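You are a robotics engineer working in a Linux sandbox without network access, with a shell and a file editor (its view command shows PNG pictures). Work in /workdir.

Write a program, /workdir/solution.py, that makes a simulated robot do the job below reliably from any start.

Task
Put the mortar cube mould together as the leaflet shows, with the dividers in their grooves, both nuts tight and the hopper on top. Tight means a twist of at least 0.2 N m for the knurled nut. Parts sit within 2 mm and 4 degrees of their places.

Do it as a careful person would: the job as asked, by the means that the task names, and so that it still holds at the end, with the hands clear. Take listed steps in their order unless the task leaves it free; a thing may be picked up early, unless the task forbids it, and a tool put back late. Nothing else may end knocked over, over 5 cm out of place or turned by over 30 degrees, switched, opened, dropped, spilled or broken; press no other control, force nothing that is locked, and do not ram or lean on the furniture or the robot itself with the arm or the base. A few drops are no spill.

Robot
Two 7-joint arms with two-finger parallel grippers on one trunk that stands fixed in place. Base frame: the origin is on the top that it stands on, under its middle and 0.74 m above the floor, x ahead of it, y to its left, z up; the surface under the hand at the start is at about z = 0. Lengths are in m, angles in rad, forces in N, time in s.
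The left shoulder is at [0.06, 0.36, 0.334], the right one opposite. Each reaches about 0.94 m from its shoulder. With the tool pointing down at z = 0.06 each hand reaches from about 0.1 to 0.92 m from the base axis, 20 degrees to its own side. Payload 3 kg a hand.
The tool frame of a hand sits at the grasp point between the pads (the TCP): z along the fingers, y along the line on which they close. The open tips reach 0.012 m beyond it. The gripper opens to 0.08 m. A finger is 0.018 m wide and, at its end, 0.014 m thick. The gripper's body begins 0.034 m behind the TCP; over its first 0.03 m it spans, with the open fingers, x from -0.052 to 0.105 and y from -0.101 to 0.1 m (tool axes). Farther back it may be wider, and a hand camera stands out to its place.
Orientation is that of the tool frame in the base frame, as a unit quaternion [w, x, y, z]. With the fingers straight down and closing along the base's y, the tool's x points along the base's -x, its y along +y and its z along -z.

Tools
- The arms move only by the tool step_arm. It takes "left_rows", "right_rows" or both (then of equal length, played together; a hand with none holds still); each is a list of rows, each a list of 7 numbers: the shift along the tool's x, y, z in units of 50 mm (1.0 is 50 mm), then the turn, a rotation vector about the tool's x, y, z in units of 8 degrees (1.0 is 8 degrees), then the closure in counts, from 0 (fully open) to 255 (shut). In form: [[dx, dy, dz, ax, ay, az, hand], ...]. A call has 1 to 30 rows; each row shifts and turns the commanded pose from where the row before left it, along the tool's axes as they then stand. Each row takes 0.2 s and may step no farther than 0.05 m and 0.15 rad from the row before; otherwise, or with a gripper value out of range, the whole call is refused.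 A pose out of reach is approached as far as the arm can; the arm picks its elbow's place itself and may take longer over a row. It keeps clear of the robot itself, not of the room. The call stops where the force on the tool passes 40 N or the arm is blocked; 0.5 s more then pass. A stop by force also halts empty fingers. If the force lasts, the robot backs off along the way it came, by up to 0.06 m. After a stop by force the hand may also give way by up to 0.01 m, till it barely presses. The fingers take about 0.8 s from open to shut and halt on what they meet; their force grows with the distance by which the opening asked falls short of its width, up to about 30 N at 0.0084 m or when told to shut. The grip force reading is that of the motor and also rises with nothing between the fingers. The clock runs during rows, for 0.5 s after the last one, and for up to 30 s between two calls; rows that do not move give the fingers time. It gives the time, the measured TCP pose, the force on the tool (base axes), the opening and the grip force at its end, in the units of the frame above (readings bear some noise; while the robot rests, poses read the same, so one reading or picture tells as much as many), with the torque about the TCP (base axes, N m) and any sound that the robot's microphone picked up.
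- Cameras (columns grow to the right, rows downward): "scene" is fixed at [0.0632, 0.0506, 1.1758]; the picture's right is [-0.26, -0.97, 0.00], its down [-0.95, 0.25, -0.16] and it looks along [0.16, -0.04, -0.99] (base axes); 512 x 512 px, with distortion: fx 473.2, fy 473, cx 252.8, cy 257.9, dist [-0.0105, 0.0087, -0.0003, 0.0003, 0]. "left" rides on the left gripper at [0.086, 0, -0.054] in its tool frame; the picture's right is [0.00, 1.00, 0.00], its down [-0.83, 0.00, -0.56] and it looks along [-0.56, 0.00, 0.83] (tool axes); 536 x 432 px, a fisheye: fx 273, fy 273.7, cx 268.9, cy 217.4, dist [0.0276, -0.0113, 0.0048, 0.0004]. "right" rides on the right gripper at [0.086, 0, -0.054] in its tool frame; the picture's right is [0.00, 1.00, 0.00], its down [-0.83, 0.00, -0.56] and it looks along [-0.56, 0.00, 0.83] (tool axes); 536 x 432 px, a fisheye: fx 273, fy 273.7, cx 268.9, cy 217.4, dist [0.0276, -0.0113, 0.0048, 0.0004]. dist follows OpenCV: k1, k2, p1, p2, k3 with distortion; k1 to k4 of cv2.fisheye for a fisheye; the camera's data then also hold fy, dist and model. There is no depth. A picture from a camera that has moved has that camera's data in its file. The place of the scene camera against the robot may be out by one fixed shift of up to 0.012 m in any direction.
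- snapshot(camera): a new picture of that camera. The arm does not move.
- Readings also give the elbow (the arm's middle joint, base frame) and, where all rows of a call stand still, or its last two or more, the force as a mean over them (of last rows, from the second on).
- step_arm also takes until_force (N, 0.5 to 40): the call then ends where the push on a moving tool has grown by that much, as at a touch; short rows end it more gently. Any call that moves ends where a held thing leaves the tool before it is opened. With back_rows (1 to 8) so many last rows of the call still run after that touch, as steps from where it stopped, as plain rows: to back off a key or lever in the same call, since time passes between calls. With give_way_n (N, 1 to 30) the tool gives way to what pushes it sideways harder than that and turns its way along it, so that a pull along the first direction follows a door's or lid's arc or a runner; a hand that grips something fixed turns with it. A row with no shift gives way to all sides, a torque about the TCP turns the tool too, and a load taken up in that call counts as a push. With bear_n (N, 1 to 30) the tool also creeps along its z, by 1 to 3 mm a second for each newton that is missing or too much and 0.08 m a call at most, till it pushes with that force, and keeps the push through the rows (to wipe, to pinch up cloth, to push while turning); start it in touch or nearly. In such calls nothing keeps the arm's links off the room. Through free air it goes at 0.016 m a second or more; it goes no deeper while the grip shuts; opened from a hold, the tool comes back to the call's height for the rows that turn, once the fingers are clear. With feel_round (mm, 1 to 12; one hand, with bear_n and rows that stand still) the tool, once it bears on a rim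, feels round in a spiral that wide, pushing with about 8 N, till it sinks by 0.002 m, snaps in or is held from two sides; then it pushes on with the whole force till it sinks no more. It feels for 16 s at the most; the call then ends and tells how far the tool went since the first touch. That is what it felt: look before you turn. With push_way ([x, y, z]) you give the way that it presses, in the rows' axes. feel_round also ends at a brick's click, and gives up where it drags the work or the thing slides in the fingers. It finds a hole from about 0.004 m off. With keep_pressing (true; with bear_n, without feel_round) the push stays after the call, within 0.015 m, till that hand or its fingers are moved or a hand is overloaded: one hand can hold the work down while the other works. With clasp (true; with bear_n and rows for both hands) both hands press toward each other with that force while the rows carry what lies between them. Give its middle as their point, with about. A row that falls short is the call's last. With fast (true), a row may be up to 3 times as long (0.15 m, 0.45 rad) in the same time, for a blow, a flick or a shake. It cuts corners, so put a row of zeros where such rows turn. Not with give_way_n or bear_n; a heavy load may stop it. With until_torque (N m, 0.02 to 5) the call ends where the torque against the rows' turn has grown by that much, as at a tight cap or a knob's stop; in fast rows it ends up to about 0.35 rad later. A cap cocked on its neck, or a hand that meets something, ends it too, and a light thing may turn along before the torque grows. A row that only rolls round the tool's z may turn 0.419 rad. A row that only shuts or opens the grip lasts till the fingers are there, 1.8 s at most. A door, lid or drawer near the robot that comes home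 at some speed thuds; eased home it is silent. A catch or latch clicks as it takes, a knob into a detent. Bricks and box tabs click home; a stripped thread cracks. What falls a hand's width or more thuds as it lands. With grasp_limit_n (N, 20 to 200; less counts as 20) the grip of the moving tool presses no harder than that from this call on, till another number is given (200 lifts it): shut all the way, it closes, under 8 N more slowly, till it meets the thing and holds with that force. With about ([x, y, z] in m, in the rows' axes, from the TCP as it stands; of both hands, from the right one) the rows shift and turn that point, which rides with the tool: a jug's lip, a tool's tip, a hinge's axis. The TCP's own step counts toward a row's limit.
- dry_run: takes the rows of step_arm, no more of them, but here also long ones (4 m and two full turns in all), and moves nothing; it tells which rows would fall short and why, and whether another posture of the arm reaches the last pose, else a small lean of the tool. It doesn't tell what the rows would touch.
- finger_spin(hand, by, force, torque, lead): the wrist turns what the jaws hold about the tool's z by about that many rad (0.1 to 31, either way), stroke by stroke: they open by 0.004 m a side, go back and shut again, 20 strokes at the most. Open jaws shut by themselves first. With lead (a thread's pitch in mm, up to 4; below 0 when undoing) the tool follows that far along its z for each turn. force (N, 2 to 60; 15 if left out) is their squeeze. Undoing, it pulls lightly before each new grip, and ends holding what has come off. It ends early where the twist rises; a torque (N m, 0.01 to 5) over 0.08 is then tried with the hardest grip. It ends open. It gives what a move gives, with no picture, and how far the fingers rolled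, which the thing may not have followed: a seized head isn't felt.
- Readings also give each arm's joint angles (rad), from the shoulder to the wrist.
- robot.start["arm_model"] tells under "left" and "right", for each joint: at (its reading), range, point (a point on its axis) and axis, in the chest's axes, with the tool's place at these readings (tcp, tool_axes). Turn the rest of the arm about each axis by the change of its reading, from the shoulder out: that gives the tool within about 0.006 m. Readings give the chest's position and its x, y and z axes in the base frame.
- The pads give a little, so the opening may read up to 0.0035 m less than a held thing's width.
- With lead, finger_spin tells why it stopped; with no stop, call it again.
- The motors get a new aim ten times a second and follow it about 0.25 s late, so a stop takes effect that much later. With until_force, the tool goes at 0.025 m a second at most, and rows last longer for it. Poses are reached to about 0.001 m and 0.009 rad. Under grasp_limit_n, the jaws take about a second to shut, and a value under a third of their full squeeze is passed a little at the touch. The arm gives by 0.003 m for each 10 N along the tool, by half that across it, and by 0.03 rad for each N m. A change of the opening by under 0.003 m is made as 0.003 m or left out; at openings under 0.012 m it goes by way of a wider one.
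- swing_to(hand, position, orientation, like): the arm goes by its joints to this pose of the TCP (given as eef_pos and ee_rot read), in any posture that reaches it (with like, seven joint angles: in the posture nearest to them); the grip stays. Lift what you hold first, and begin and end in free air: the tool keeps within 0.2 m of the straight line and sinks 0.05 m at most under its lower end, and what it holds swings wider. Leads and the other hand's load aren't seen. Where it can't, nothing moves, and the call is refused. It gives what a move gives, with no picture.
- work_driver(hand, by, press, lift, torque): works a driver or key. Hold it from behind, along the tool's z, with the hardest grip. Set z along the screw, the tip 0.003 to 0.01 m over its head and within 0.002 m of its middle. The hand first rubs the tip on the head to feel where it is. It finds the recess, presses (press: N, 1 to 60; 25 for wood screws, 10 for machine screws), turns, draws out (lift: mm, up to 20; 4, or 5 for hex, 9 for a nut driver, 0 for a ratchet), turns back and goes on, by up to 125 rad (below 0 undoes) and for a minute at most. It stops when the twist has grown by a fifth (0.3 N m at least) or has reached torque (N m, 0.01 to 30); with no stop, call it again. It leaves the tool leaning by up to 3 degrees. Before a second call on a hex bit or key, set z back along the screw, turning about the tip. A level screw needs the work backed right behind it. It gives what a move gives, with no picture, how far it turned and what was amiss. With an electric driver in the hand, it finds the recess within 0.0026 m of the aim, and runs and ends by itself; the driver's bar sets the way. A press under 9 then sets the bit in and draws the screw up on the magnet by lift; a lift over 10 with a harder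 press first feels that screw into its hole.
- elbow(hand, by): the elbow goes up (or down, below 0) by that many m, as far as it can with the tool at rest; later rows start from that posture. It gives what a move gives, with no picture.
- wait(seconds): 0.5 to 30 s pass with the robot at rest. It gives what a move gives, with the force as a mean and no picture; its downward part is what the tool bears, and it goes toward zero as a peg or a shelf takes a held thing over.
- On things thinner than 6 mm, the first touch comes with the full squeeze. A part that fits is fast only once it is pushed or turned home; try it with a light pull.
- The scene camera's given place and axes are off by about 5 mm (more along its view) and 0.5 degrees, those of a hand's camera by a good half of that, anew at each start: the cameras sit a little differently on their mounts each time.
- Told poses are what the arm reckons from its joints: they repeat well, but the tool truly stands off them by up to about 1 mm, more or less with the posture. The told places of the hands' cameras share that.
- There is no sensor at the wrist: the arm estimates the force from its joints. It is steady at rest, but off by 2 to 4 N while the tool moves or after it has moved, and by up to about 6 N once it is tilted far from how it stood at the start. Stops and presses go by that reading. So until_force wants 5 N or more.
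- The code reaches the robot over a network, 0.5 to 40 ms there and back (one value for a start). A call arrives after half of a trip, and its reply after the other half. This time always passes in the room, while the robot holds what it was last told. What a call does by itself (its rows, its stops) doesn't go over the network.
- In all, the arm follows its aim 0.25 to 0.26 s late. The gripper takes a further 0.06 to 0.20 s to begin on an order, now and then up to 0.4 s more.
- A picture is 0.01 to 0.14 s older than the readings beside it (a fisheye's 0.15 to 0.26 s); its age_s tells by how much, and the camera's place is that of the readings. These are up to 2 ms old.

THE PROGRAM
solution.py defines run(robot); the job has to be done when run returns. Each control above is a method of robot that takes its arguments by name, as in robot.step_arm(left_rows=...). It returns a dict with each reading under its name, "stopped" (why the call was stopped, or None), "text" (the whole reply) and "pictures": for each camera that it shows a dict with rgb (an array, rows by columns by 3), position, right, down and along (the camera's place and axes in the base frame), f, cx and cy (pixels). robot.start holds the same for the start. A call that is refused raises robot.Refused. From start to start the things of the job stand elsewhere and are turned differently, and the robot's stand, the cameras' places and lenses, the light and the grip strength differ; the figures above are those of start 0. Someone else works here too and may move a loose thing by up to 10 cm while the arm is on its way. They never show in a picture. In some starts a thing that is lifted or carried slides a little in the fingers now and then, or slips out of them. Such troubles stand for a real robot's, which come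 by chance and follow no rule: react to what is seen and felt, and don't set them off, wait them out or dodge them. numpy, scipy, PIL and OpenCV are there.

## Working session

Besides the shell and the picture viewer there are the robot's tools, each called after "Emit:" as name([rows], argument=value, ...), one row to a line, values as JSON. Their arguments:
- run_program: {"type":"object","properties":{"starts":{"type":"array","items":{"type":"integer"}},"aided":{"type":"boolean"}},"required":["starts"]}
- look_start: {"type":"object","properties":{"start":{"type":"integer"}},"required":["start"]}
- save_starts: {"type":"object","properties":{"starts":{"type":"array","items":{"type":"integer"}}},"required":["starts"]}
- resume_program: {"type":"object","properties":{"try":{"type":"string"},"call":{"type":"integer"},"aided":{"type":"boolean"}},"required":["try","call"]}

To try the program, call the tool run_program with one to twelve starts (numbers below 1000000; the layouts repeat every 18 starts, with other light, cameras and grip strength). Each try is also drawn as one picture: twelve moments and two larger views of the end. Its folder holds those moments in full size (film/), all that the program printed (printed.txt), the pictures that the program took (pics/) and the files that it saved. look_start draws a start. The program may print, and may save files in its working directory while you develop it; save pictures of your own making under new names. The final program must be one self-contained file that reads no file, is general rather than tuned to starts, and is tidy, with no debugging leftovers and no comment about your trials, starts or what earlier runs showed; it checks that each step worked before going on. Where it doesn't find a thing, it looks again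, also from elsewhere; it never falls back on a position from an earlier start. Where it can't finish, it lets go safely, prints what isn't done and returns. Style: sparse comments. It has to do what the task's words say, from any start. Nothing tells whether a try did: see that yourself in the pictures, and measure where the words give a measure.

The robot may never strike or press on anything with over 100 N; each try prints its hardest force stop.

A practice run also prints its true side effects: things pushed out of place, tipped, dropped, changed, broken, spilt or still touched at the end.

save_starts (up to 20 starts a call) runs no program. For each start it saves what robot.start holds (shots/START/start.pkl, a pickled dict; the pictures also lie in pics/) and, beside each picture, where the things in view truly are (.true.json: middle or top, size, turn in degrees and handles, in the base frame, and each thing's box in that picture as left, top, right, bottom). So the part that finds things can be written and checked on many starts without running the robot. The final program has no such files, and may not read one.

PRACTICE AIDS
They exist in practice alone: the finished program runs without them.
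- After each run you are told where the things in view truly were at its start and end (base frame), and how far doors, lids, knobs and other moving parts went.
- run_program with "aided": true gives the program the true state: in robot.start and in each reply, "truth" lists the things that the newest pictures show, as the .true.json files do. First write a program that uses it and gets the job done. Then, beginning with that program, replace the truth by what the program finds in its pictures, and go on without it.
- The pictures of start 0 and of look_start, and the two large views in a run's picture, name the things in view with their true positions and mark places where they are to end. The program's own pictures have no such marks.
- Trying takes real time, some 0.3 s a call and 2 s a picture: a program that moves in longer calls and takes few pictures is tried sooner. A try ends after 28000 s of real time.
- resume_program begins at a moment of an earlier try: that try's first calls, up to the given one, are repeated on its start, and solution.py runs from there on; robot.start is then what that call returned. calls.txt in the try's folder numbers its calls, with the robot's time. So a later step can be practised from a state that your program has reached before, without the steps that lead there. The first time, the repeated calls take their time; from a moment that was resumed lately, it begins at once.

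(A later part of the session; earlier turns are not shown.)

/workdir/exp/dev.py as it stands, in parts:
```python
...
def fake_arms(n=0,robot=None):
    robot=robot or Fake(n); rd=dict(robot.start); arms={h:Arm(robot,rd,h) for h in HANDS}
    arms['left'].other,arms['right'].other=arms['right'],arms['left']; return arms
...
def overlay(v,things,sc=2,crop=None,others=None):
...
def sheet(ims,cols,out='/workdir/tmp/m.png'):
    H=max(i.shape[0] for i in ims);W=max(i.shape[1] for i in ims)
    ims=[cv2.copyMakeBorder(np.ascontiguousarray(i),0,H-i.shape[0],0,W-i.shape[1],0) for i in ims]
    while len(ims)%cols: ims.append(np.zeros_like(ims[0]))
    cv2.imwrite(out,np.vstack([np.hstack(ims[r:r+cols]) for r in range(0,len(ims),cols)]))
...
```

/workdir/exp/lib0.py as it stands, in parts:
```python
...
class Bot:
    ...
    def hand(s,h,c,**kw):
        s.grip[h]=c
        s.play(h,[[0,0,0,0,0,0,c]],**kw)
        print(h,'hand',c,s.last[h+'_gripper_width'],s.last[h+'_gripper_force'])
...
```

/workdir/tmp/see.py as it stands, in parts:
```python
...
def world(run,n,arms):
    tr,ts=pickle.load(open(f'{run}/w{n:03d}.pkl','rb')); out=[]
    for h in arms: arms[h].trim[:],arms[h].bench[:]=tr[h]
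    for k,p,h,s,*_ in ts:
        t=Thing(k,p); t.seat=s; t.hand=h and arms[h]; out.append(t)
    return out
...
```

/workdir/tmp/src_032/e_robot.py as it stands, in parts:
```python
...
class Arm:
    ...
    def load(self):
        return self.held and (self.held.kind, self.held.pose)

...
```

```bash
cd /workdir; for r in runs/032_*; do echo "== $r"; grep "TROUBLE\|## hunt\|!! Trace\|shoved\|passed its limit" $r/log.txt | cut -c1-150; done; grep "##" runs/032_start56/log.txt | tail -26 | cut -c1-170
```

```text
== runs/032_start24
## c65 TROUBLE Missing('the middle wall is not where it was')
## hunt middle wall s18+5 [161.8 10.4 -3.1][-0.0 -0.0 86.7] up [0.00 -0.00 1.00] 0.51 cpu 5
## hunt divider s18+5 [98.6 -44.5 5.6][-0.0 0.0 176.1] up [-0.00 0.00 1.00] 0.59 cpu 5
## hunt divider s18+5 [100.6 -5.9 5.7][-0.0 0.0 -4.1] up [-0.00 -0.00 1.00] 0.65 cpu 5
## c89 TROUBLE Missing('the middle wall is not where it was')
## hunt middle wall s24+5 [165.4 10.0 -2.8][-4.1 -4.7 86.6] up [0.01 -0.10 1.00] 0.58 cpu 5
## c130 TROUBLE Slid('the middle wall has shifted in the fingers')
## c163 TROUBLE Slid('the middle wall has shifted in the fingers')
## c195 TROUBLE Slid('the middle wall has shifted in the fingers')
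## c228 TROUBLE Slid('the middle wall has shifted in the fingers')
## c261 TROUBLE Slid('the middle wall has shifted in the fingers')
## c324 TROUBLE Missing('the side wall slipped out of the fingers')
## hunt side wall s83+5 [312.7 -130.0 0.0][0.0 -0.0 -173.9] up [-0.00 0.00 1.00] 0.82 cpu 5
## c396 TROUBLE Slid('the side wall has slid in the fingers')
## c428 TROUBLE Missing('the divider slipped out of the fingers')
## hunt divider s109+5 [100.4 -45.3 5.0][-0.0 0.0 -3.8] up [-0.00 -0.00 1.00] 0.84 cpu 5
## c733 TROUBLE Slid('the divider has slid in the fingers')
== runs/032_start25
## c441 TROUBLE Missing('the clamp bar is not where it was')
## hunt clamp bar s115+5 [351.6 384.1 0.0][0.0 0.0 -59.8] up [-0.00 0.00 1.00] 0.95 cpu 5
## c622 TROUBLE Missing('the nut is not where it was')
## hunt nut s148+5 [362.9 232.5 -0.3][-0.0 0.0 0.0] up [-0.00 -0.00 1.00] 0.77 cpu 3
== runs/032_start27
## c336 TROUBLE Slid('the divider has slid in the fingers')
## c350 TROUBLE Slid('the divider has slid in the fingers')
## c368 TROUBLE Slid('the divider has slid in the fingers')
## c383 TROUBLE Slid('the divider has slid in the fingers')
## c471 TROUBLE Missing('the clamp bar is not where it was')
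## hunt clamp bar s124+5 [509.2 269.2 0.0][-0.0 0.0 -77.6] up [-0.00 -0.00 1.00] 0.93 cpu 5
## c533 TROUBLE Missing('the clamp bar slipped out of the fingers')
## hunt clamp bar s142+5 [493.4 69.4 10.0][75.3 -58.9 -58.9] up [0.00 1.00 -0.00] 0.93 cpu 5
== runs/032_start28
## c296 TROUBLE Slid('the divider has slid in the fingers')
## hunt clamp bar s125+4 [53.7 220.4 0.0][-0.0 -0.0 -178.7] up [0.00 0.00 1.00] 0.75 cpu 4
## shoved None clamp bar [58.3 216.5 0.0][0.0 0.0 -2.4] [53.7 220.4 0.0][-0.0 -0.0 -178.7]
## hunt clamp bar s130+5 [139.6 225.1 0.0][0.0 0.0 5.7] up [-0.00 0.00 1.00] 0.94 cpu 5
## shoved None clamp bar [142.5 230.1 0.0][-0.0 -0.0 -172.2] [139.6 225.1 0.0][0.0 0.0 5.7]
== runs/032_start30
== runs/032_start35
## c180 TROUBLE Slid('the divider has slid in the fingers')
## c397 TROUBLE Slid('the divider has slid in the fingers')
## c401 TROUBLE Slid('the divider has slid in the fingers')
## c496 TROUBLE Missing('the nut slipped out of the fingers')
## hunt nut s129+5 [216.0 -199.9 -0.3][-0.0 0.0 -0.0] up [-0.00 -0.00 1.00] 0.85 cpu 3
## c527 TROUBLE Missing('the nut slipped out of the fingers')
## hunt nut s138+5 [243.3 -185.7 -0.3][-0.0 0.0 0.0] up [-0.00 -0.00 1.00] 0.80 cpu 3
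== runs/032_start41
## c170 TROUBLE Missing('the divider slipped out of the fingers')
## hunt divider s45+5 [324.5 -30.3 49.4][-7.2 43.1 10.8] up [-0.69 -0.05 0.72] 0.79 cpu 4
== runs/032_start44
## c199 TROUBLE Slid('the divider has slid in the fingers')
## c264 TROUBLE Slid('the divider has slid in the fingers')
## c376 TROUBLE Missing('the divider slipped out of the fingers')
## hunt divider s100+5 [242.9 324.1 5.2][-0.0 0.0 -169.2] up [0.00 -0.00 1.00] 0.71 cpu 4
## c414 TROUBLE Slid('the divider has slid in the fingers')
## c465 TROUBLE Slid('the divider has slid in the fingers')
## c487 TROUBLE Slid('the divider has slid in the fingers')
## c524 TROUBLE Slid('the divider has slid in the fingers')
== runs/032_start51
## c173 TROUBLE Missing('the side wall slipped out of the fingers')
## hunt side wall s44+5 [368.2 619.8 7.0][-4.5 -125.2 125.2] up [-0.00 -1.00 0.00] 0.94 cpu 5
## c199 TROUBLE Missing('the side wall is not where it was')
## hunt side wall s51+5 [316.3 691.6 7.0][-3.6 -125.6 125.6] up [-0.00 -1.00 0.00] 0.90 cpu 6
## c316 TROUBLE Slid('the divider has slid in the fingers')
## c485 TROUBLE Trouble('the divider does not go in')
== runs/032_start55
## c406 TROUBLE Missing('the clamp bar is not where it was')
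## hunt clamp bar s107+5 [489.5 448.3 0.0][0.0 0.0 99.5] up [0.00 0.00 1.00] 0.97 cpu 4
== runs/032_start56
## c87 TROUBLE Slid('the middle wall has slid in the fingers')
## c274 TROUBLE Slid('the divider has slid in the fingers')
## c435 TROUBLE Missing('the clamp bar is not where it was')
## hunt clamp bar s114+5 [503.6 417.6 0.0][0.0 -0.0 -82.0] up [-0.00 0.00 1.00] 0.85 cpu 5
## c639 TROUBLE Missing('the nut slipped out of the fingers')
## hunt nut s152+5 [363.1 249.2 5.5][-1.5 -41.2 -3.9] up [0.66 0.00 0.75] 0.72 cpu 3
## c718 TROUBLE Slid('the nut has slid in the fingers')
## c758 TROUBLE Trouble('the nut does not go in')
## c759 TROUBLE Trouble('no way to move the nut')
## c759 TROUBLE Trouble('no way to move the nut')
## c759 TROUBLE Trouble('no way to move the nut')
## c759 TROUBLE Trouble('no way to move the nut')
== runs/032_start94
c64 109s step_arm l n=17  p=[415.4 285.9 35.5] F=[2.9 4.3 4.2] Tz=0.1 w=0.0 | head pan, tilt: [0.59, 1.161] / stopped in row 11 (left hand): the force
## hunt base s17+5 [303.4 282.8 0.0][0.0 0.0 -36.1] up [-0.00 0.00 1.00] 0.80 cpu 5
## shoved None base [309.1 271.0 0.0][0.0 0.0 -49.6] [303.4 282.8 0.0][0.0 0.0 -36.1]
## hunt base s23+5 [313.6 266.7 0.0][-0.0 -0.0 136.1] up [0.00 -0.00 1.00] 0.74 cpu 6
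## shoved None base [326.7 264.1 0.0][0.0 0.0 -47.9] [313.6 266.7 0.0][0.0 0.0 -43.9]
## hunt clamp bar s114+5 [503.6 417.6 0.0][0.0 -0.0 -82.0] up [-0.00 0.00 1.00] 0.85 cpu 5
## c451 plan clamp bar left 0.9 from [504 418] grasp [0 0] pitch 0 skew 0 seat [98 0] cpu 1
## seated clamp bar  [0.3 -0.1 0.2][0.0 -0.0 0.1] [0.97 556.49]
## c479 plan clamp bar right 0.9 from [423 330] grasp [0 0] pitch 0 skew 0 seat [-98 0] cpu 2
## seated clamp bar  [0.4 0.2 0.4][-0.1 -0.1 -0.0] [0.98 555.71]
## c512 plan nut left 0.0 from [441 405] grasp [0 0] pitch 0 skew 0 seat [98 0] cpu 1
## seated nut  [-0.3 -0.1 0.5][-0.0 -0.4 -0.0] [0.58 267.43]
## c622 tighten None cpu 3
## c622 plan nut right 0.9 from [365 247] grasp [0 0] pitch 20 skew 0 seat [-98 0] cpu 1
## c639 TROUBLE Missing('the nut slipped out of the fingers')
## hunt nut s152+5 [363.1 249.2 5.5][-1.5 -41.2 -3.9] up [0.66 0.00 0.75] 0.72 cpu 3
## c659 plan nut right 1.9 from [363 249] grasp [0 0] pitch 0 skew 0 to [360.0 280.0 0.0][0.0 0.0 -45.0] cpu 2
## c684 plan nut right 0.0 from [359 281] grasp [0 0] pitch 0 skew 0 seat [-98 0] cpu 1
## c718 TROUBLE Slid('the nut has slid in the fingers')
## c719 plan nut right 0.0 from [3 -0] grasp [2 3] pitch 2 skew 0 seat [-98 0] cpu 0
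## c758 TROUBLE Trouble('the nut does not go in')
## c759 plan nut None cpu 0
## c759 TROUBLE Trouble('no way to move the nut')
## c759 plan nut None cpu 0
## c759 TROUBLE Trouble('no way to move the nut')
## c759 plan nut None cpu 0
## c759 TROUBLE Trouble('no way to move the nut')
## c759 plan nut None cpu 0
## c759 TROUBLE Trouble('no way to move the nut')
## c759 plan nut None cpu 0
## c764 end
```

```bash
cd /workdir && export OMP_NUM_THREADS=1; sed -n '/c659 plan/,$p' runs/032_start56/log.txt | grep -v " wait \|swing_to\|# sight\|c759 " | sed 's/| head pan[^/]*//' | cut -c1-130 | head -90
```

```text
## c659 plan nut right 1.9 from [363 249] grasp [0 0] pitch 0 skew 0 to [360.0 280.0 0.0][0.0 0.0 -45.0] cpu 2
c661 916s step_arm r n=1  p=[413.1 249.7 102.7] F=[-0.2 0.5 1.4] Tz=0.15 w=0.0478
snap s157 right
# confirm nut  [362.8 249.3 5.5][-1.5 -41.2 -3.9] [0.75 172.57]
c664 922s step_arm r n=6 until_force=10 p=[352.9 249.1 44.2] F=[0.6 2.3 0.1] Tz=0.13 w=0.0478
snap s158 right
# confirm nut  [362.4 248.5 5.5][-2.4 -41.2 -6.5] [0.54 269.83]
c667 925s step_arm r n=1 until_force=10 p=[352.4 249.5 16.2] F=[-1.1 1.6 -0.6] Tz=0.07 w=0.0478
snap s159 right
# confirm nut  [363.2 249.3 5.5][-1.7 -41.2 -4.5] [0.57 341.23]
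c670 927s step_arm r n=1  p=[352.3 249.4 16.3] F=[-1.0 1.4 -0.5] Tz=0.09 w=0.0262
snap s160 right
# feel nut [1.9 0.1 -0.5][0.0 -1.5 0.0] 0.92
c673 930s step_arm r n=7  p=[412.9 249.8 103.0] F=[1.7 1.1 -0.6] Tz=0.0 w=0.0262
snap s161 right
# feel nut [1.6 0.0 -0.5][-0.0 -1.4 0.0] 0.68
c677 935s step_arm r n=5 until_force=9 p=[358.3 280.5 34.3] F=[-0.4 1.2 -1.3] Tz=0.06 w=0.0262
snap s162 right
# feel nut [1.5 -0.1 -0.4][-0.0 -1.4 0.0] 0.74
c680 938s step_arm r n=3 until_force=9 p=[358.3 281.2 15.2] F=[0.0 -0.5 2.0] Tz=0.14 w=0.0262 | stopped in row 3 (right hand): tou
c681 939s step_arm r n=1  p=[359.0 280.3 15.1] F=[0.3 -0.3 1.9] Tz=0.14 w=0.047
c682 940s step_arm r n=2  p=[358.7 280.0 73.6] F=[-0.3 1.7 -1.5] Tz=-0.08 w=0.047
snap s163 right
# confirm nut  [358.7 280.9 -0.3][0.0 0.0 0.0] [0.84 235.73]
## c684 plan nut right 0.0 from [359 281] grasp [0 0] pitch 0 skew 0 seat [-98 0] cpu 1
snap s164 right
# confirm nut  [359.3 280.8 -0.3][0.0 0.0 0.0] [0.75 212.22]
c688 949s step_arm r n=3 until_force=10 p=[358.7 280.6 36.6] F=[0.4 -0.4 0.0] Tz=0.23 w=0.047
snap s165 right
# confirm nut  [359.7 281.4 -0.3][0.0 0.0 0.0] [0.74 296.46]
c691 951s step_arm r n=1 until_force=10 p=[359.2 281.0 14.1] F=[1.4 0.2 1.5] Tz=0.27 w=0.047
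snap s166 right
# confirm nut  [359.7 281.5 -0.3][0.0 0.0 0.0] [0.76 331.36]
c694 954s step_arm r n=1  p=[359.2 280.9 14.4] F=[1.5 0.1 1.4] Tz=0.24 w=0.0262
snap s167 right
# feel nut [-0.6 0.2 -0.0][0.0 -0.1 -0.0] 0.80
c697 956s step_arm r n=4  p=[359.6 280.7 99.7] F=[-1.7 1.0 -0.6] Tz=-0.12 w=0.0262
snap s168 right
# feel nut [-0.2 0.0 0.0][0.0 -0.2 -0.0] 0.68
# part in seat frame [-0.3 0.6 45.7][-0.0 -0.2 -0.4]
c701 962s step_arm r n=1 until_force=10 p=[354.6 -24.7 102.0] F=[0.5 -0.5 -0.8] Tz=0.17 w=0.0262
snap s169 right
# feel nut [-0.2 -0.0 -0.1][0.0 -0.2 -0.0] 0.80
# part in seat frame [0.0 0.2 21.4][-0.0 -0.3 0.0]
c704 964s step_arm r n=1 until_force=10 p=[354.3 -24.8 94.7] F=[2.1 -0.5 -1.6] Tz=0.04 w=0.0262
snap s170 right
# feel nut [-0.4 0.2 -0.3][0.0 -0.2 -0.0] 0.88
# part in seat frame [-0.1 0.4 14.9][-0.1 -0.1 0.1]
c707 967s step_arm r n=4 until_force=7 p=[354.3 -24.3 90.4] F=[2.1 -0.2 0.2] Tz=0.05 w=0.0262 | stopped in row 4 (right hand): tou
c708 968s step_arm r n=1  p=[354.3 -24.5 94.1] F=[2.2 -0.5 -0.9] Tz=-0.08 w=0.0262
snap s171 right
# feel nut [-0.0 0.4 -0.3][0.1 -0.3 0.0] 0.89
# part in seat frame [-0.1 0.2 14.4][-0.0 -0.2 0.1]
c711 970s step_arm r n=4 until_force=7 p=[354.5 -24.4 90.1] F=[2.0 0.4 -1.7] Tz=-0.03 w=0.0262 | stopped in row 4 (right hand): to
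c712 971s step_arm r n=1  p=[354.3 -24.6 94.2] F=[1.5 -0.6 -2.5] Tz=-0.08 w=0.0262
snap s172 right
# feel nut [-0.0 0.1 -0.7][0.1 -0.4 0.0] 0.74
# part in seat frame [-0.3 -0.0 14.7][0.1 0.2 -0.3]
c715 974s step_arm r n=4 until_force=7 p=[354.9 -24.9 89.0] F=[1.9 -0.2 -1.0] Tz=-0.07 w=0.0258 | stopped in row 4 (right hand): t
c716 974s step_arm r n=1  p=[355.1 -24.6 93.3] F=[1.1 -1.5 -1.4] Tz=-0.02 w=0.0258
snap s173 right
# feel nut [3.6 -0.4 -2.9][0.0 -1.8 0.0] 0.78
# part in seat frame Slid('the nut has slid in the fingers')
## c718 TROUBLE Slid('the nut has slid in the fingers')
c719 976s step_arm r n=2  p=[355.5 -24.7 125.7] F=[0.9 -1.0 -2.6] Tz=0.18 w=0.0258
## c719 plan nut right 0.0 from [3 -0] grasp [2 3] pitch 2 skew 0 seat [-98 0] cpu 0
snap s174 right
# feel nut [1.0 0.3 -1.0][0.0 -1.0 0.0] 0.78
# part in seat frame [0.1 -0.2 46.3][0.5 -0.4 0.3]
c723 984s step_arm r n=1 until_force=10 p=[357.7 -26.2 97.0] F=[0.2 -1.1 0.1] Tz=0.09 w=0.0258
snap s175 right
# feel nut [1.3 0.5 -1.0][0.0 -1.2 0.0] 0.80
# part in seat frame [0.3 -0.3 21.3][-0.1 -0.3 -0.1]
c726 986s step_arm r n=1 until_force=10 p=[357.8 -25.7 90.5] F=[0.2 -0.3 0.4] Tz=0.05 w=0.0258
snap s176 right
# feel nut [1.3 0.6 -1.0][0.0 -1.3 0.0] 0.87
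# part in seat frame [-0.1 -0.1 14.6][0.1 0.1 -0.1]
c729 988s step_arm r n=4 until_force=7 p=[357.7 -25.8 90.4] F=[-0.2 -0.5 -0.9] Tz=0.06 w=0.0258 | stopped in row 3 (right hand): t
c730 989s step_arm r n=1  p=[357.7 -25.8 90.4] F=[-0.3 -0.7 -0.7] Tz=0.05 w=0.0258
snap s177 right
# feel nut [1.1 0.6 -1.0][0.0 -1.3 0.0] 0.88
# part in seat frame [0.0 -0.0 14.6][0.1 0.1 -0.1]
c733 991s step_arm r n=4 until_force=7 p=[357.7 -25.7 90.4] F=[0.4 -0.1 -0.9] Tz=0.07 w=0.0258 | stopped in row 3 (right hand): to
c734 992s step_arm r n=1  p=[358.1 -26.2 90.4] F=[-0.1 0.9 -1.3] Tz=0.06 w=0.0258
snap s178 right
# feel nut [1.0 0.5 -1.0][0.0 -1.3 0.0] 0.91
# part in seat frame [0.5 0.0 14.5][0.0 -0.2 0.2]
c737 994s step_arm r n=4 until_force=7 p=[358.0 -26.1 90.4] F=[0.4 0.6 -0.3] Tz=-0.03 w=0.0258 | stopped in row 3 (right hand): to
c738 995s step_arm r n=1  p=[356.8 -26.2 90.2] F=[0.7 0.2 -0.6] Tz=0.0 w=0.0258
snap s179 right
```

```bash
cd /workdir && sed -n 1,40p src/f_plan.py; sed -n 125,190p src/f_plan.py; sed -n 220,330p src/f_plan.py
```

```text
# ---------------------------------------------------------------- where and how to take hold

JAW_ROOM = np.array([21, 11]) * MM


class Grasp:
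    """A tool pose in a part's frame. Fingers that close askew turn the part square to them."""

    def __init__(self, cost, width, rest, x, y, tips, yaw, pitch, skew=0):
        a, s = pitch * DEG, skew * DEG
        z = tips + 12 * np.cos(a) + 9 * abs(np.sin(a))
        self.cost, self.width, self.skew = cost + (pitch / 22) ** 2 + abs(skew) / 8, width * MM, skew
        self.pose, self.held = (inv(rest) @ flat(x * MM, y * MM, z * MM, turn) @ DOWN @ pitched(a)
                                for turn in (yaw * DEG + s, yaw * DEG))
        self.jaws = (width / np.cos(s) + 18 * abs(np.tan(s))) * MM + JAW_ROOM


def along(*offsets):
    return [((x / 36) ** 2, x, 0, yaw) for x in {*offsets, *(-x for x in offsets)} for yaw in (0, 180)]


def by_cost(items):
    return sorted(items, key=lambda item: item.cost)


FETCH_PITCHES = (0, 10, -10, 20, -20, 26, -26, 32, -32, 45, 55, 65)


class Part:
    """How a kind of part is gripped and put in, in mm and degrees; mouth is the height at which it first touches.

    Grasps that are not steady enough to fit the part serve to fetch it out to a better place."""

    def __init__(self, kind, width, tips, mouth, places, pitches, more_places=(), twins=(0, 180), skews=(0,)):
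        self.kind, self.mouth, self.rise = kind, mouth * MM, (mouth + 35) * MM
        self.twins = [flat(0, 0, 0, yaw * DEG) for yaw in twins]
        self.grasps = by_cost(Grasp(cost, width, np.eye(4), x, y, tips, yaw, pitch)
                              for (cost, x, y, yaw), pitch in itertools.product(places, pitches))
class Reach:
    """How an arm gets to a tool pose at a part and away again: the cost, the opening, the way and the posture at its end."""

    def __init__(self, room, kind, pose):
        self.room, self.kind, self.pose = room, kind, pose
        self.own = Obstacles()
        self.own.add(SHAPES[kind].bounds(), pose, 0.001)
        self.cost = np.inf
        self.tool = self.opening = self.way = self.q = self.shift = None

    def put(self, grasp, rise):
        self.tool = self.pose @ grasp.held
        return self.weigh([(0, [(0, 0, rise)])], grasp.width + JAW_ROOM, (self.kind, inv(grasp.held)))

    def pick(self, grasp, limit):
        self.tool, load = self.pose @ grasp.pose, (self.kind, inv(grasp.held))
        if grasp.skew:
            turning = np.array([between(self.pose @ grasp.held, self.tool, s) for s in np.linspace(0, 1, 6)])
            if np.diff(np.minimum(self.room.load_gap(turning, load), 0.003)).min() < -MM / 2:
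                return self
        return self.weigh(self.exits(load), grasp.jaws, load, limit)

    def push(self, tool, opening, shift, limit):
        self.tool, self.shift = tool, shift
        beyond = [shifted(tool, shift + (0, 0, 0.046)), shifted(tool, shift)]
        return self.weigh(self.exits(None), [opening], None, limit, beyond)

    def exits(self, load):
        """Ways to free air as (cost, shifts), the plain one first. The first shift takes the fingers clear of the part."""
        lifts = np.outer(np.arange(0.01, 0.07, 0.002), unit((0, 0, 1) - self.tool[2, 1] * self.tool[:3, 1]))
        clear = self.own.to_boxes(finger_boxes(0), np.array([shifted(self.tool, lift) for lift in lifts])) > 0.005
        lift = lifts[np.argmax(clear) if load and clear.any() else 18]
        over = lift + (0, 0, max(0.046 - lift[2], 0.001))
        ways = [(0, [lift, over + (0, 0, 0.04)])]
        for length, a in itertools.product((0.06, 0.13, 0.2), np.radians((0, 30, -30, 60, -60, 90, -90))):
            out = over + (length * np.cos(a), length * np.sin(a), 0.003)
            ways.append((0.4 + 5 * length, [lift, over, out, out + (0, 0, 0.037)]))
        for cost, way in ways:
            gaps = self.room.load_gap(passing(self.path(way)), load) if load else [0]
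            if min(gaps) >= min(gaps[0] - 1.5 * MM, 0):
                yield cost, way

    def path(self, way):
        return [self.tool] + [shifted(self.tool, step) for step in way]

    def weigh(self, ways, openings, load, limit=np.inf, beyond=()):
        room, tool = self.room, self.tool
        distance = np.linalg.norm(tool[:2, 3] - room.arm.chain.shoulder[:2])
        if not 0.1 < distance < 0.93 or room.hand_gap(tool[None], openings[-1])[0] < 0:
            return self
        least = room.posture([tool], load)[0] + room.arm.misgiving(tool)
        for detour, way in ways if least < limit else ():
            if least + detour >= min(self.cost, limit):
                break
            path = [*beyond, *self.path(way)]
            tools = passing(path)
            body = self.own.to_boxes(HAND, passing(self.path(way))).min() + 0.004
            gaps = [min(room.hand_gap(tools, jaws).min(), body) for jaws in openings]
            costs = [0.3 * i + 150 * max(0.006 - gap, 0) if gap > 0 else np.inf for i, gap in enumerate(gaps)]
            strain, q = room.posture(path, load, room.arm.q) if np.isfinite(min(costs)) else (np.inf, None)
            if q is not None:
                hemmed = 250 * max(SWING_MARGIN - room.swing_gap(q[None], openings[0], load)[0], 0) * (len(way) > 1)
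                cost = min(costs) + strain + detour + hemmed + room.arm.misgiving(tool)
                if cost < self.cost:
                    self.cost, self.opening, self.way, self.q = cost, openings[np.argmin(costs)], way, q
        return self


def pushed(level, contact, way, length, radius):
    """The poses that a thing takes while a point of it is pushed along; its friction acts at about the radius."""
    poses = [level]
    for _ in range(round(length / 0.005)):
        lever = np.cross((0, 0, 1), poses[-1][:3, :3] @ contact)
        turn = 0.005 * lever @ way / (radius ** 2 + lever @ lever)
        poses.append(shifted(spun(poses[-1], turn), 0.005 * way - turn * lever))
    return np.array(poses)


def shove_plan(job, thing, origin=None):
    """A push that slides a thing to where the hands have more room, never toward the robot.

    With an origin, the thing has to stay close to that pose."""
    rest = resting(thing.kind, thing.pose)
    level = levelled(thing.pose @ inv(rest), 0)
    half = np.ptp(apply(rest, thing.shape.extent()[0]), axis=0) / 2
    corners = np.c_[rectangle(*half[:2]), np.zeros(4)]
    contacts = [flat(0, 0, 0, side * np.pi / 2) @ frame((-half[side % 2], offset, min(half[2] / 2, 5 * MM)))
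                for side in range(4) for offset in {end * (half[1 - side % 2] - 0.005) for end in (0, 1, -1)}]
    if thing is job.base:
        contacts += [seat(x, y, PLATE + 3.5, yaw) for x, y in rectangle(STUD_X, DOWEL_Y) for yaw in range(0, 360, 30)]
    rooms, options, best = [job.room(arm, thing) for arm in job.arms], [], None
    for contact, length in itertools.product(contacts, (0.015, 0.03, 0.045, 0.06, 0.09)):
        way = (level @ contact)[:3, 0]
        poses = pushed(level, contact[:3, 3], way, length, 0.6 * np.hypot(*half[:2]))
        gaps = rooms[0].all.to_boxes(thing.shape.bounds(), poses @ rest)
        gain = (cramp(apply(level, corners)) - cramp(apply(poses[-1], corners))).mean() + (gaps[-1] - gaps[0]) / 6
        distance, angle = (0, 0) if origin is None else apart(origin, poses[-1] @ rest)
        free = gaps.min() >= min(gaps[0] - MM, 0.008 if thing is job.base else -0.003)
        if gain > 0.002 and free and way[0] > -0.3 and distance < 0.044 and angle < 22 * DEG:
            options.append((-300 * gain, level @ contact, length, poses[-1] @ rest))
    for cost, contact, length, end in sorted(options, key=lambda option: option[0]):
        for grasp, room in itertools.product(PUSHES, rooms):
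            limit = (best.cost if best else 8) - cost - grasp.cost / 4
            if limit < 0:
                break
            reach, tool = Reach(room, thing.kind, thing.pose), contact @ grasp.pose
            tools = np.array([shifted(tool, -back * MM * contact[:3, 0]) for back in range(0, 40, 2)])
            clear = reach.own.to_boxes(finger_boxes(grasp.width), tools) > 2 * MM
            if clear.any() and reach.push(tools[clear][0], grasp.width, (length + 0.005) * contact[:3, 0], limit).cost < limit:
                best = Plan(cost + grasp.cost / 4 + reach.cost, room.arm, thing, grasp, reach, None, place=end)
    return best


def workable(job):
    """Whether a hand can get at every seat of the base."""
    rooms = [Room(arm, [job.base] + job.all("leaflet"), other_q=PARK) for arm in job.arms]
    return all(any(Reach(room, kind, job.base.pose @ place).put(grasp, PARTS[kind].rise).cost < 4
                   for grasp in PARTS[kind].grasps for room in rooms) for kind, seats in STEPS for place in seats)


class Planner:
    """Chooses what to do next for one step of the leaflet."""

    def __init__(self, job, kind, seats, only=None, away_from=(np.inf, np.inf)):
        self.job, self.kind, self.part, self.away_from = job, kind, PARTS[kind], away_from
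        self.seats = [place @ twin for place in seats for twin in self.part.twins]
        loose = [only] if only else [t for t in job.all(kind) if t.seat is None]
        self.loose = [t for t in loose if t.hand] or [t for t in loose if t.astray][:1] or loose
        self.rooms = {(arm, thing): job.room(arm, thing) for arm in job.arms for thing in self.loose}
        self.puts = {}

    def put(self, arm, thing, grasp):
        """The best seat for a grasp, and the reach for it."""
        if (arm, grasp) not in self.puts:
            reaches = [Reach(self.rooms[arm, thing], self.kind, self.job.base.pose @ place).put(grasp, self.part.rise)
                       for place in self.seats]
            self.puts[arm, grasp] = min(zip(self.seats, reaches), key=lambda pair: pair[1].cost)
        return self.puts[arm, grasp]

    def direct(self, things, pose=None, limit=np.inf):
        best = None
        for grasp, thing, arm in itertools.product(self.part.grasps, things, self.job.arms):
            if grasp.cost + 0.3 > limit:
                break
            if (arm, grasp) in self.puts and grasp.cost + self.puts[arm, grasp][1].cost > limit:
                continue
            pick = Reach(self.rooms[arm, thing], self.kind, thing.pose if pose is None else pose)
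            pick.pick(grasp, limit - grasp.cost)
            if grasp.cost + pick.cost < limit:
                place, put = self.put(arm, thing, grasp)
                if grasp.cost + pick.cost + put.cost < limit:
                    limit = grasp.cost + pick.cost + put.cost
                    best = Plan(limit, arm, thing, grasp, pick, put, seat=place)
        return best

    def places(self, arm, thing, grasp, goal, near):
        """Free places on the bench, roomy and near ones first, where a grasp can stand the thing as goal says."""
        room = self.rooms[arm, thing]
        spots = np.array([flat(x, y, 0, yaw * DEG) for x in np.arange(0.16, 0.6, 0.04)
                          for y in np.arange(-0.64, 0.65, 0.04) for yaw in ROUND])
        tall = np.sort(apply(goal, SHAPES[self.kind].extent()), axis=1) * (1, 1, 3)
        spots = spots[np.linalg.norm(spots[:, :2, 3] - self.away_from, axis=1) > 0.3]
        spots = spots[room.all.to_boxes(tall, spots) > 0.022]
        spots = spots[room.hand_gap(spots @ goal @ grasp.held, grasp.width + 0.02) > 0]
        xy = spots[:, :2, 3]
        turned = 1 - (spots @ goal @ grasp.held)[:, :3, 1] @ near[:3, 1]
        order = np.argsort(20 * cramp(xy) + np.linalg.norm(xy - near[:2, 3], axis=1) + 0.07 * turned)
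        for place in spots[order[:300]] @ goal:
            put = Reach(room, self.kind, place).put(grasp, 0.06)
            if put.cost < 2.5:
                yield place, put

    def picks(self, thing, pose, limit=np.inf):
        """The best ways to take up a part that lies at the pose: (cost, arm, thing, grasp, goal, reach)."""
        picks = []
        options = ([(grasp.cost / 2, grasp, np.eye(4)) for grasp in self.part.fetches] if tilt_of(pose) < 0.8
                   else self.part.righting(pose))
```

```bash
cd /workdir && export OMP_NUM_THREADS=1; sed -n 330,383p src/f_plan.py; cat > tmp/z.py <<'E'
# z.py run scale cols x0 y0 x1 y1 snaps.. : crops, without and with the model
exec(open('/workdir/tmp/see.py').read().split("if __name__")[0])
run='/workdir/runs/'+sys.argv[1]; arms=fake_arms(int(run.split('start')[1])); sc=float(sys.argv[2]); crop=list(map(int,sys.argv[4:8])); ims=[]
for n in sys.argv[8:]:
    k=abs(int(n)); things=world(run,k,arms); v=load(f'{run}/s{k:03d}.pkl',arms)
    ims.append(overlay(v,[] if n[0]=='-' else [t for t in things if not t.hand or t.hand.hand==v.hand],sc,crop))
sheet(ims,int(sys.argv[3]))
E
grep -n "snap" runs/032_start56/log.txt | sed -n '130,140p' | tr '\n' ' '; grep -n "c512 plan" runs/032_start56/log.txt; python tmp/z.py 032_start56 2.6 4 195 185 345 315 -135 -150 -157 -159 -164 -166 -170 -176
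```

```text
                   else self.part.righting(pose))
        for (cost, grasp, goal), arm in itertools.product(options, self.job.arms):
            if cost > limit:
                break
            pick = Reach(self.rooms[arm, thing], self.kind, pose).pick(grasp, limit - cost)
            if cost + pick.cost < limit:
                picks.append((cost + pick.cost, arm, thing, grasp, goal, pick))
                limit = min(limit, cost + pick.cost + 1.5)
        return picks

    def fetch(self, limit):
        """A plan that takes a part to a place from where it can be fitted, or that helps to right it."""
        picks = [pick for thing in self.loose for pick in self.picks(thing, thing.pose, limit - 3)]
        for cost, arm, thing, grasp, goal, pick in sorted(picks, key=lambda p: p[0])[:5]:
            left = self.part.turns_left(goal)
            for tries, (place, put) in enumerate(itertools.islice(self.places(arm, thing, grasp, goal, pick.tool), 12)):
                enough = 3 + tries ** 2 / 6
                if (self.picks(thing, place, min(7 * left - 6 + enough, 7 * left + 2)) if left else
                        self.direct([thing], righted(self.kind, settled(self.kind, place)), min(limit - cost, enough))):
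                    return Plan(cost, arm, thing, grasp, pick, put, place=place)
        return None

    def onward(self, thing, to_seat):
        """A plan for a thing that is in the hand, as it lies there."""
        arm, grasp = thing.hand, copy.copy(self.part.grasps[0])
        grasp.held, grasp.width = inv(thing.pose), arm.opening
        if to_seat:
            place, put = self.put(arm, thing, grasp)
            if put.cost < 12:
                return Plan(put.cost, arm, thing, grasp, None, put, seat=place)
        for goal in (np.eye(4), resting(self.kind, arm.pose @ thing.pose)):
            for place, put in self.places(arm, thing, grasp, goal, arm.pose) if (goal @ grasp.held)[2, 2] < -0.4 else ():
                return Plan(put.cost, arm, thing, grasp, None, put, place=place)
        return None

    def clearing(self, thing):
        """A plan that takes away a loose part that lies close to the thing."""
        edges = cKDTree(apply(thing.pose, thing.shape.points))
        gaps = {t: edges.query(apply(t.pose, t.shape.points))[0].min() for t in self.job.things
                if t.kind in PARTS and t.kind != "divider" and t.seat is None and t is not thing}
        for other in sorted(gaps, key=gaps.get):
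            plan = gaps[other] < 0.1 and Planner(self.job, other.kind, dict(STEPS)[other.kind], other, thing.xy).fetch(np.inf)
            if plan:
                return plan
        return None

    def best(self):
        if self.loose[0].hand:
            return self.onward(self.loose[0], not self.loose[0].astray)
        plan = self.direct([t for t in self.loose if tilt_of(t.pose) < 0.1])
        if plan and plan.cost < 7:
            return plan
        plan = self.fetch(plan.cost - 1 if plan else np.inf) or plan
        return plan or self.clearing(self.loose[0]) or shove_plan(self.job, self.loose[0])
721:snap s129 right 725:snap s130 right 731:snap s131 right 737:snap s132 right 743:snap s133 right 752:snap s134 right 762:snap s135 left 766:snap s136 left 770:snap s137 left 774:snap s138 left 779:snap s139 left 755:## c512 plan nut left 0.0 from [441 405] grasp [0 0] pitch 0 skew 0 seat [98 0] cpu 1
```

View /workdir/tmp/m.png

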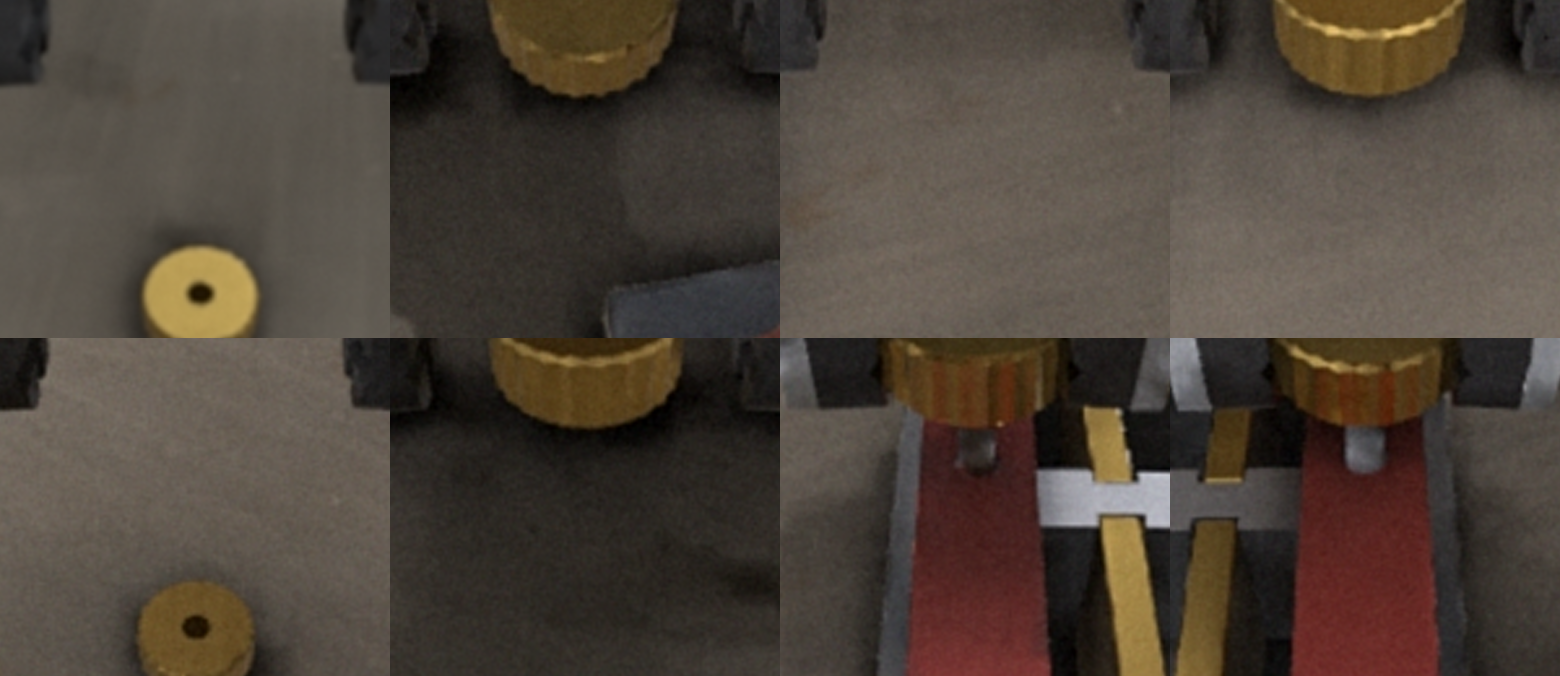

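```bash
cd /workdir && export OMP_NUM_THREADS=1; sed -n '/c512 plan/,/c639 TROUBLE/p' runs/032_start56/log.txt | grep -v " wait \|swing_to\|# sight\|until_torque\|stroke" | sed 's/| head pan[^/]*//' | cut -c1-125 | (head -32 | tail -18; echo ...; cat > /dev/null); sed -n '/c622 plan/,/c639 TROUBLE/p' runs/032_start56/log.txt | grep "snap\|# \|w=0.02" | cut -c1-110 | tail; python tmp/z.py 032_start56 1.9 4 170 200 370 420 -137 -150 -158 -159 -162 -166 -170 -176
```

```text
snap s139 left
# feel nut [0.3 0.4 0.2][0.0 -0.2 -0.0] 0.65
# part in seat frame [1.0 -0.5 45.9][0.1 -0.1 0.3]
c533 698s step_arm l n=1 until_force=10 p=[412.7 161.9 100.5] F=[0.4 1.5 -1.2] Tz=0.09 w=0.0264
snap s140 left
# feel nut [0.1 0.3 -0.1][0.0 -0.2 -0.0] 0.71
# part in seat frame [0.1 0.1 21.2][-0.0 -0.2 -0.0]
c536 700s step_arm l n=1 until_force=10 p=[412.7 162.1 93.7] F=[0.6 -0.1 0.0] Tz=0.08 w=0.0264
snap s141 left
# feel nut [-0.0 0.2 -0.2][0.0 -0.3 0.0] 0.83
# part in seat frame [0.0 -0.1 14.3][-0.1 -0.3 -0.1]
c539 702s step_arm l n=4 until_force=7 p=[412.3 162.5 86.1] F=[-1.8 -0.6 -1.5] Tz=0.11 w=0.0265
c540 704s step_arm l n=5 until_force=12 p=[412.7 162.4 86.0] F=[-3.8 0.9 7.3] Tz=0.06 w=0.0264
c541 705s step_arm l n=1  p=[412.7 162.4 86.0] F=[-0.4 -0.5 -0.8] Tz=0.07 w=0.0474
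c542 706s step_arm l n=2  p=[412.1 162.3 125.2] F=[0.1 0.5 -1.8] Tz=0.13 w=0.0474
snap s142 left
## seated nut  [-0.3 -0.1 0.5][-0.0 -0.4 -0.0] [0.58 267.43]
c546 710s step_arm l n=1  p=[412.5 162.3 131.4] F=[-0.5 1.4 0.0] Tz=0.09 w=0.0424
...
# confirm nut  [365.1 246.9 0.0][0.0 0.0 -72.0] [0.94 194.13]
snap s149 right
# confirm nut  [365.0 246.8 0.0][0.0 0.0 -72.0] [0.73 294.22]
snap s150 right
# confirm nut  [365.0 246.8 0.0][0.0 0.0 -72.0] [0.79 341.84]
c636 870s step_arm r n=1  p=[365.1 246.3 16.7] F=[0.3 0.5 -0.1] Tz=0.14 w=0.0264
c637 871s wait r n=0 seconds=0.5 p=[365.1 246.3 16.7] F=[0.1 0.3 0.0] Tz=0.13 w=0.0264
snap s151 right
# feel nut [0.1 -0.2 -0.5][-0.0 -0.3 -0.0] 0.89
## c639 TROUBLE Missing('the nut slipped out of the fingers')
```

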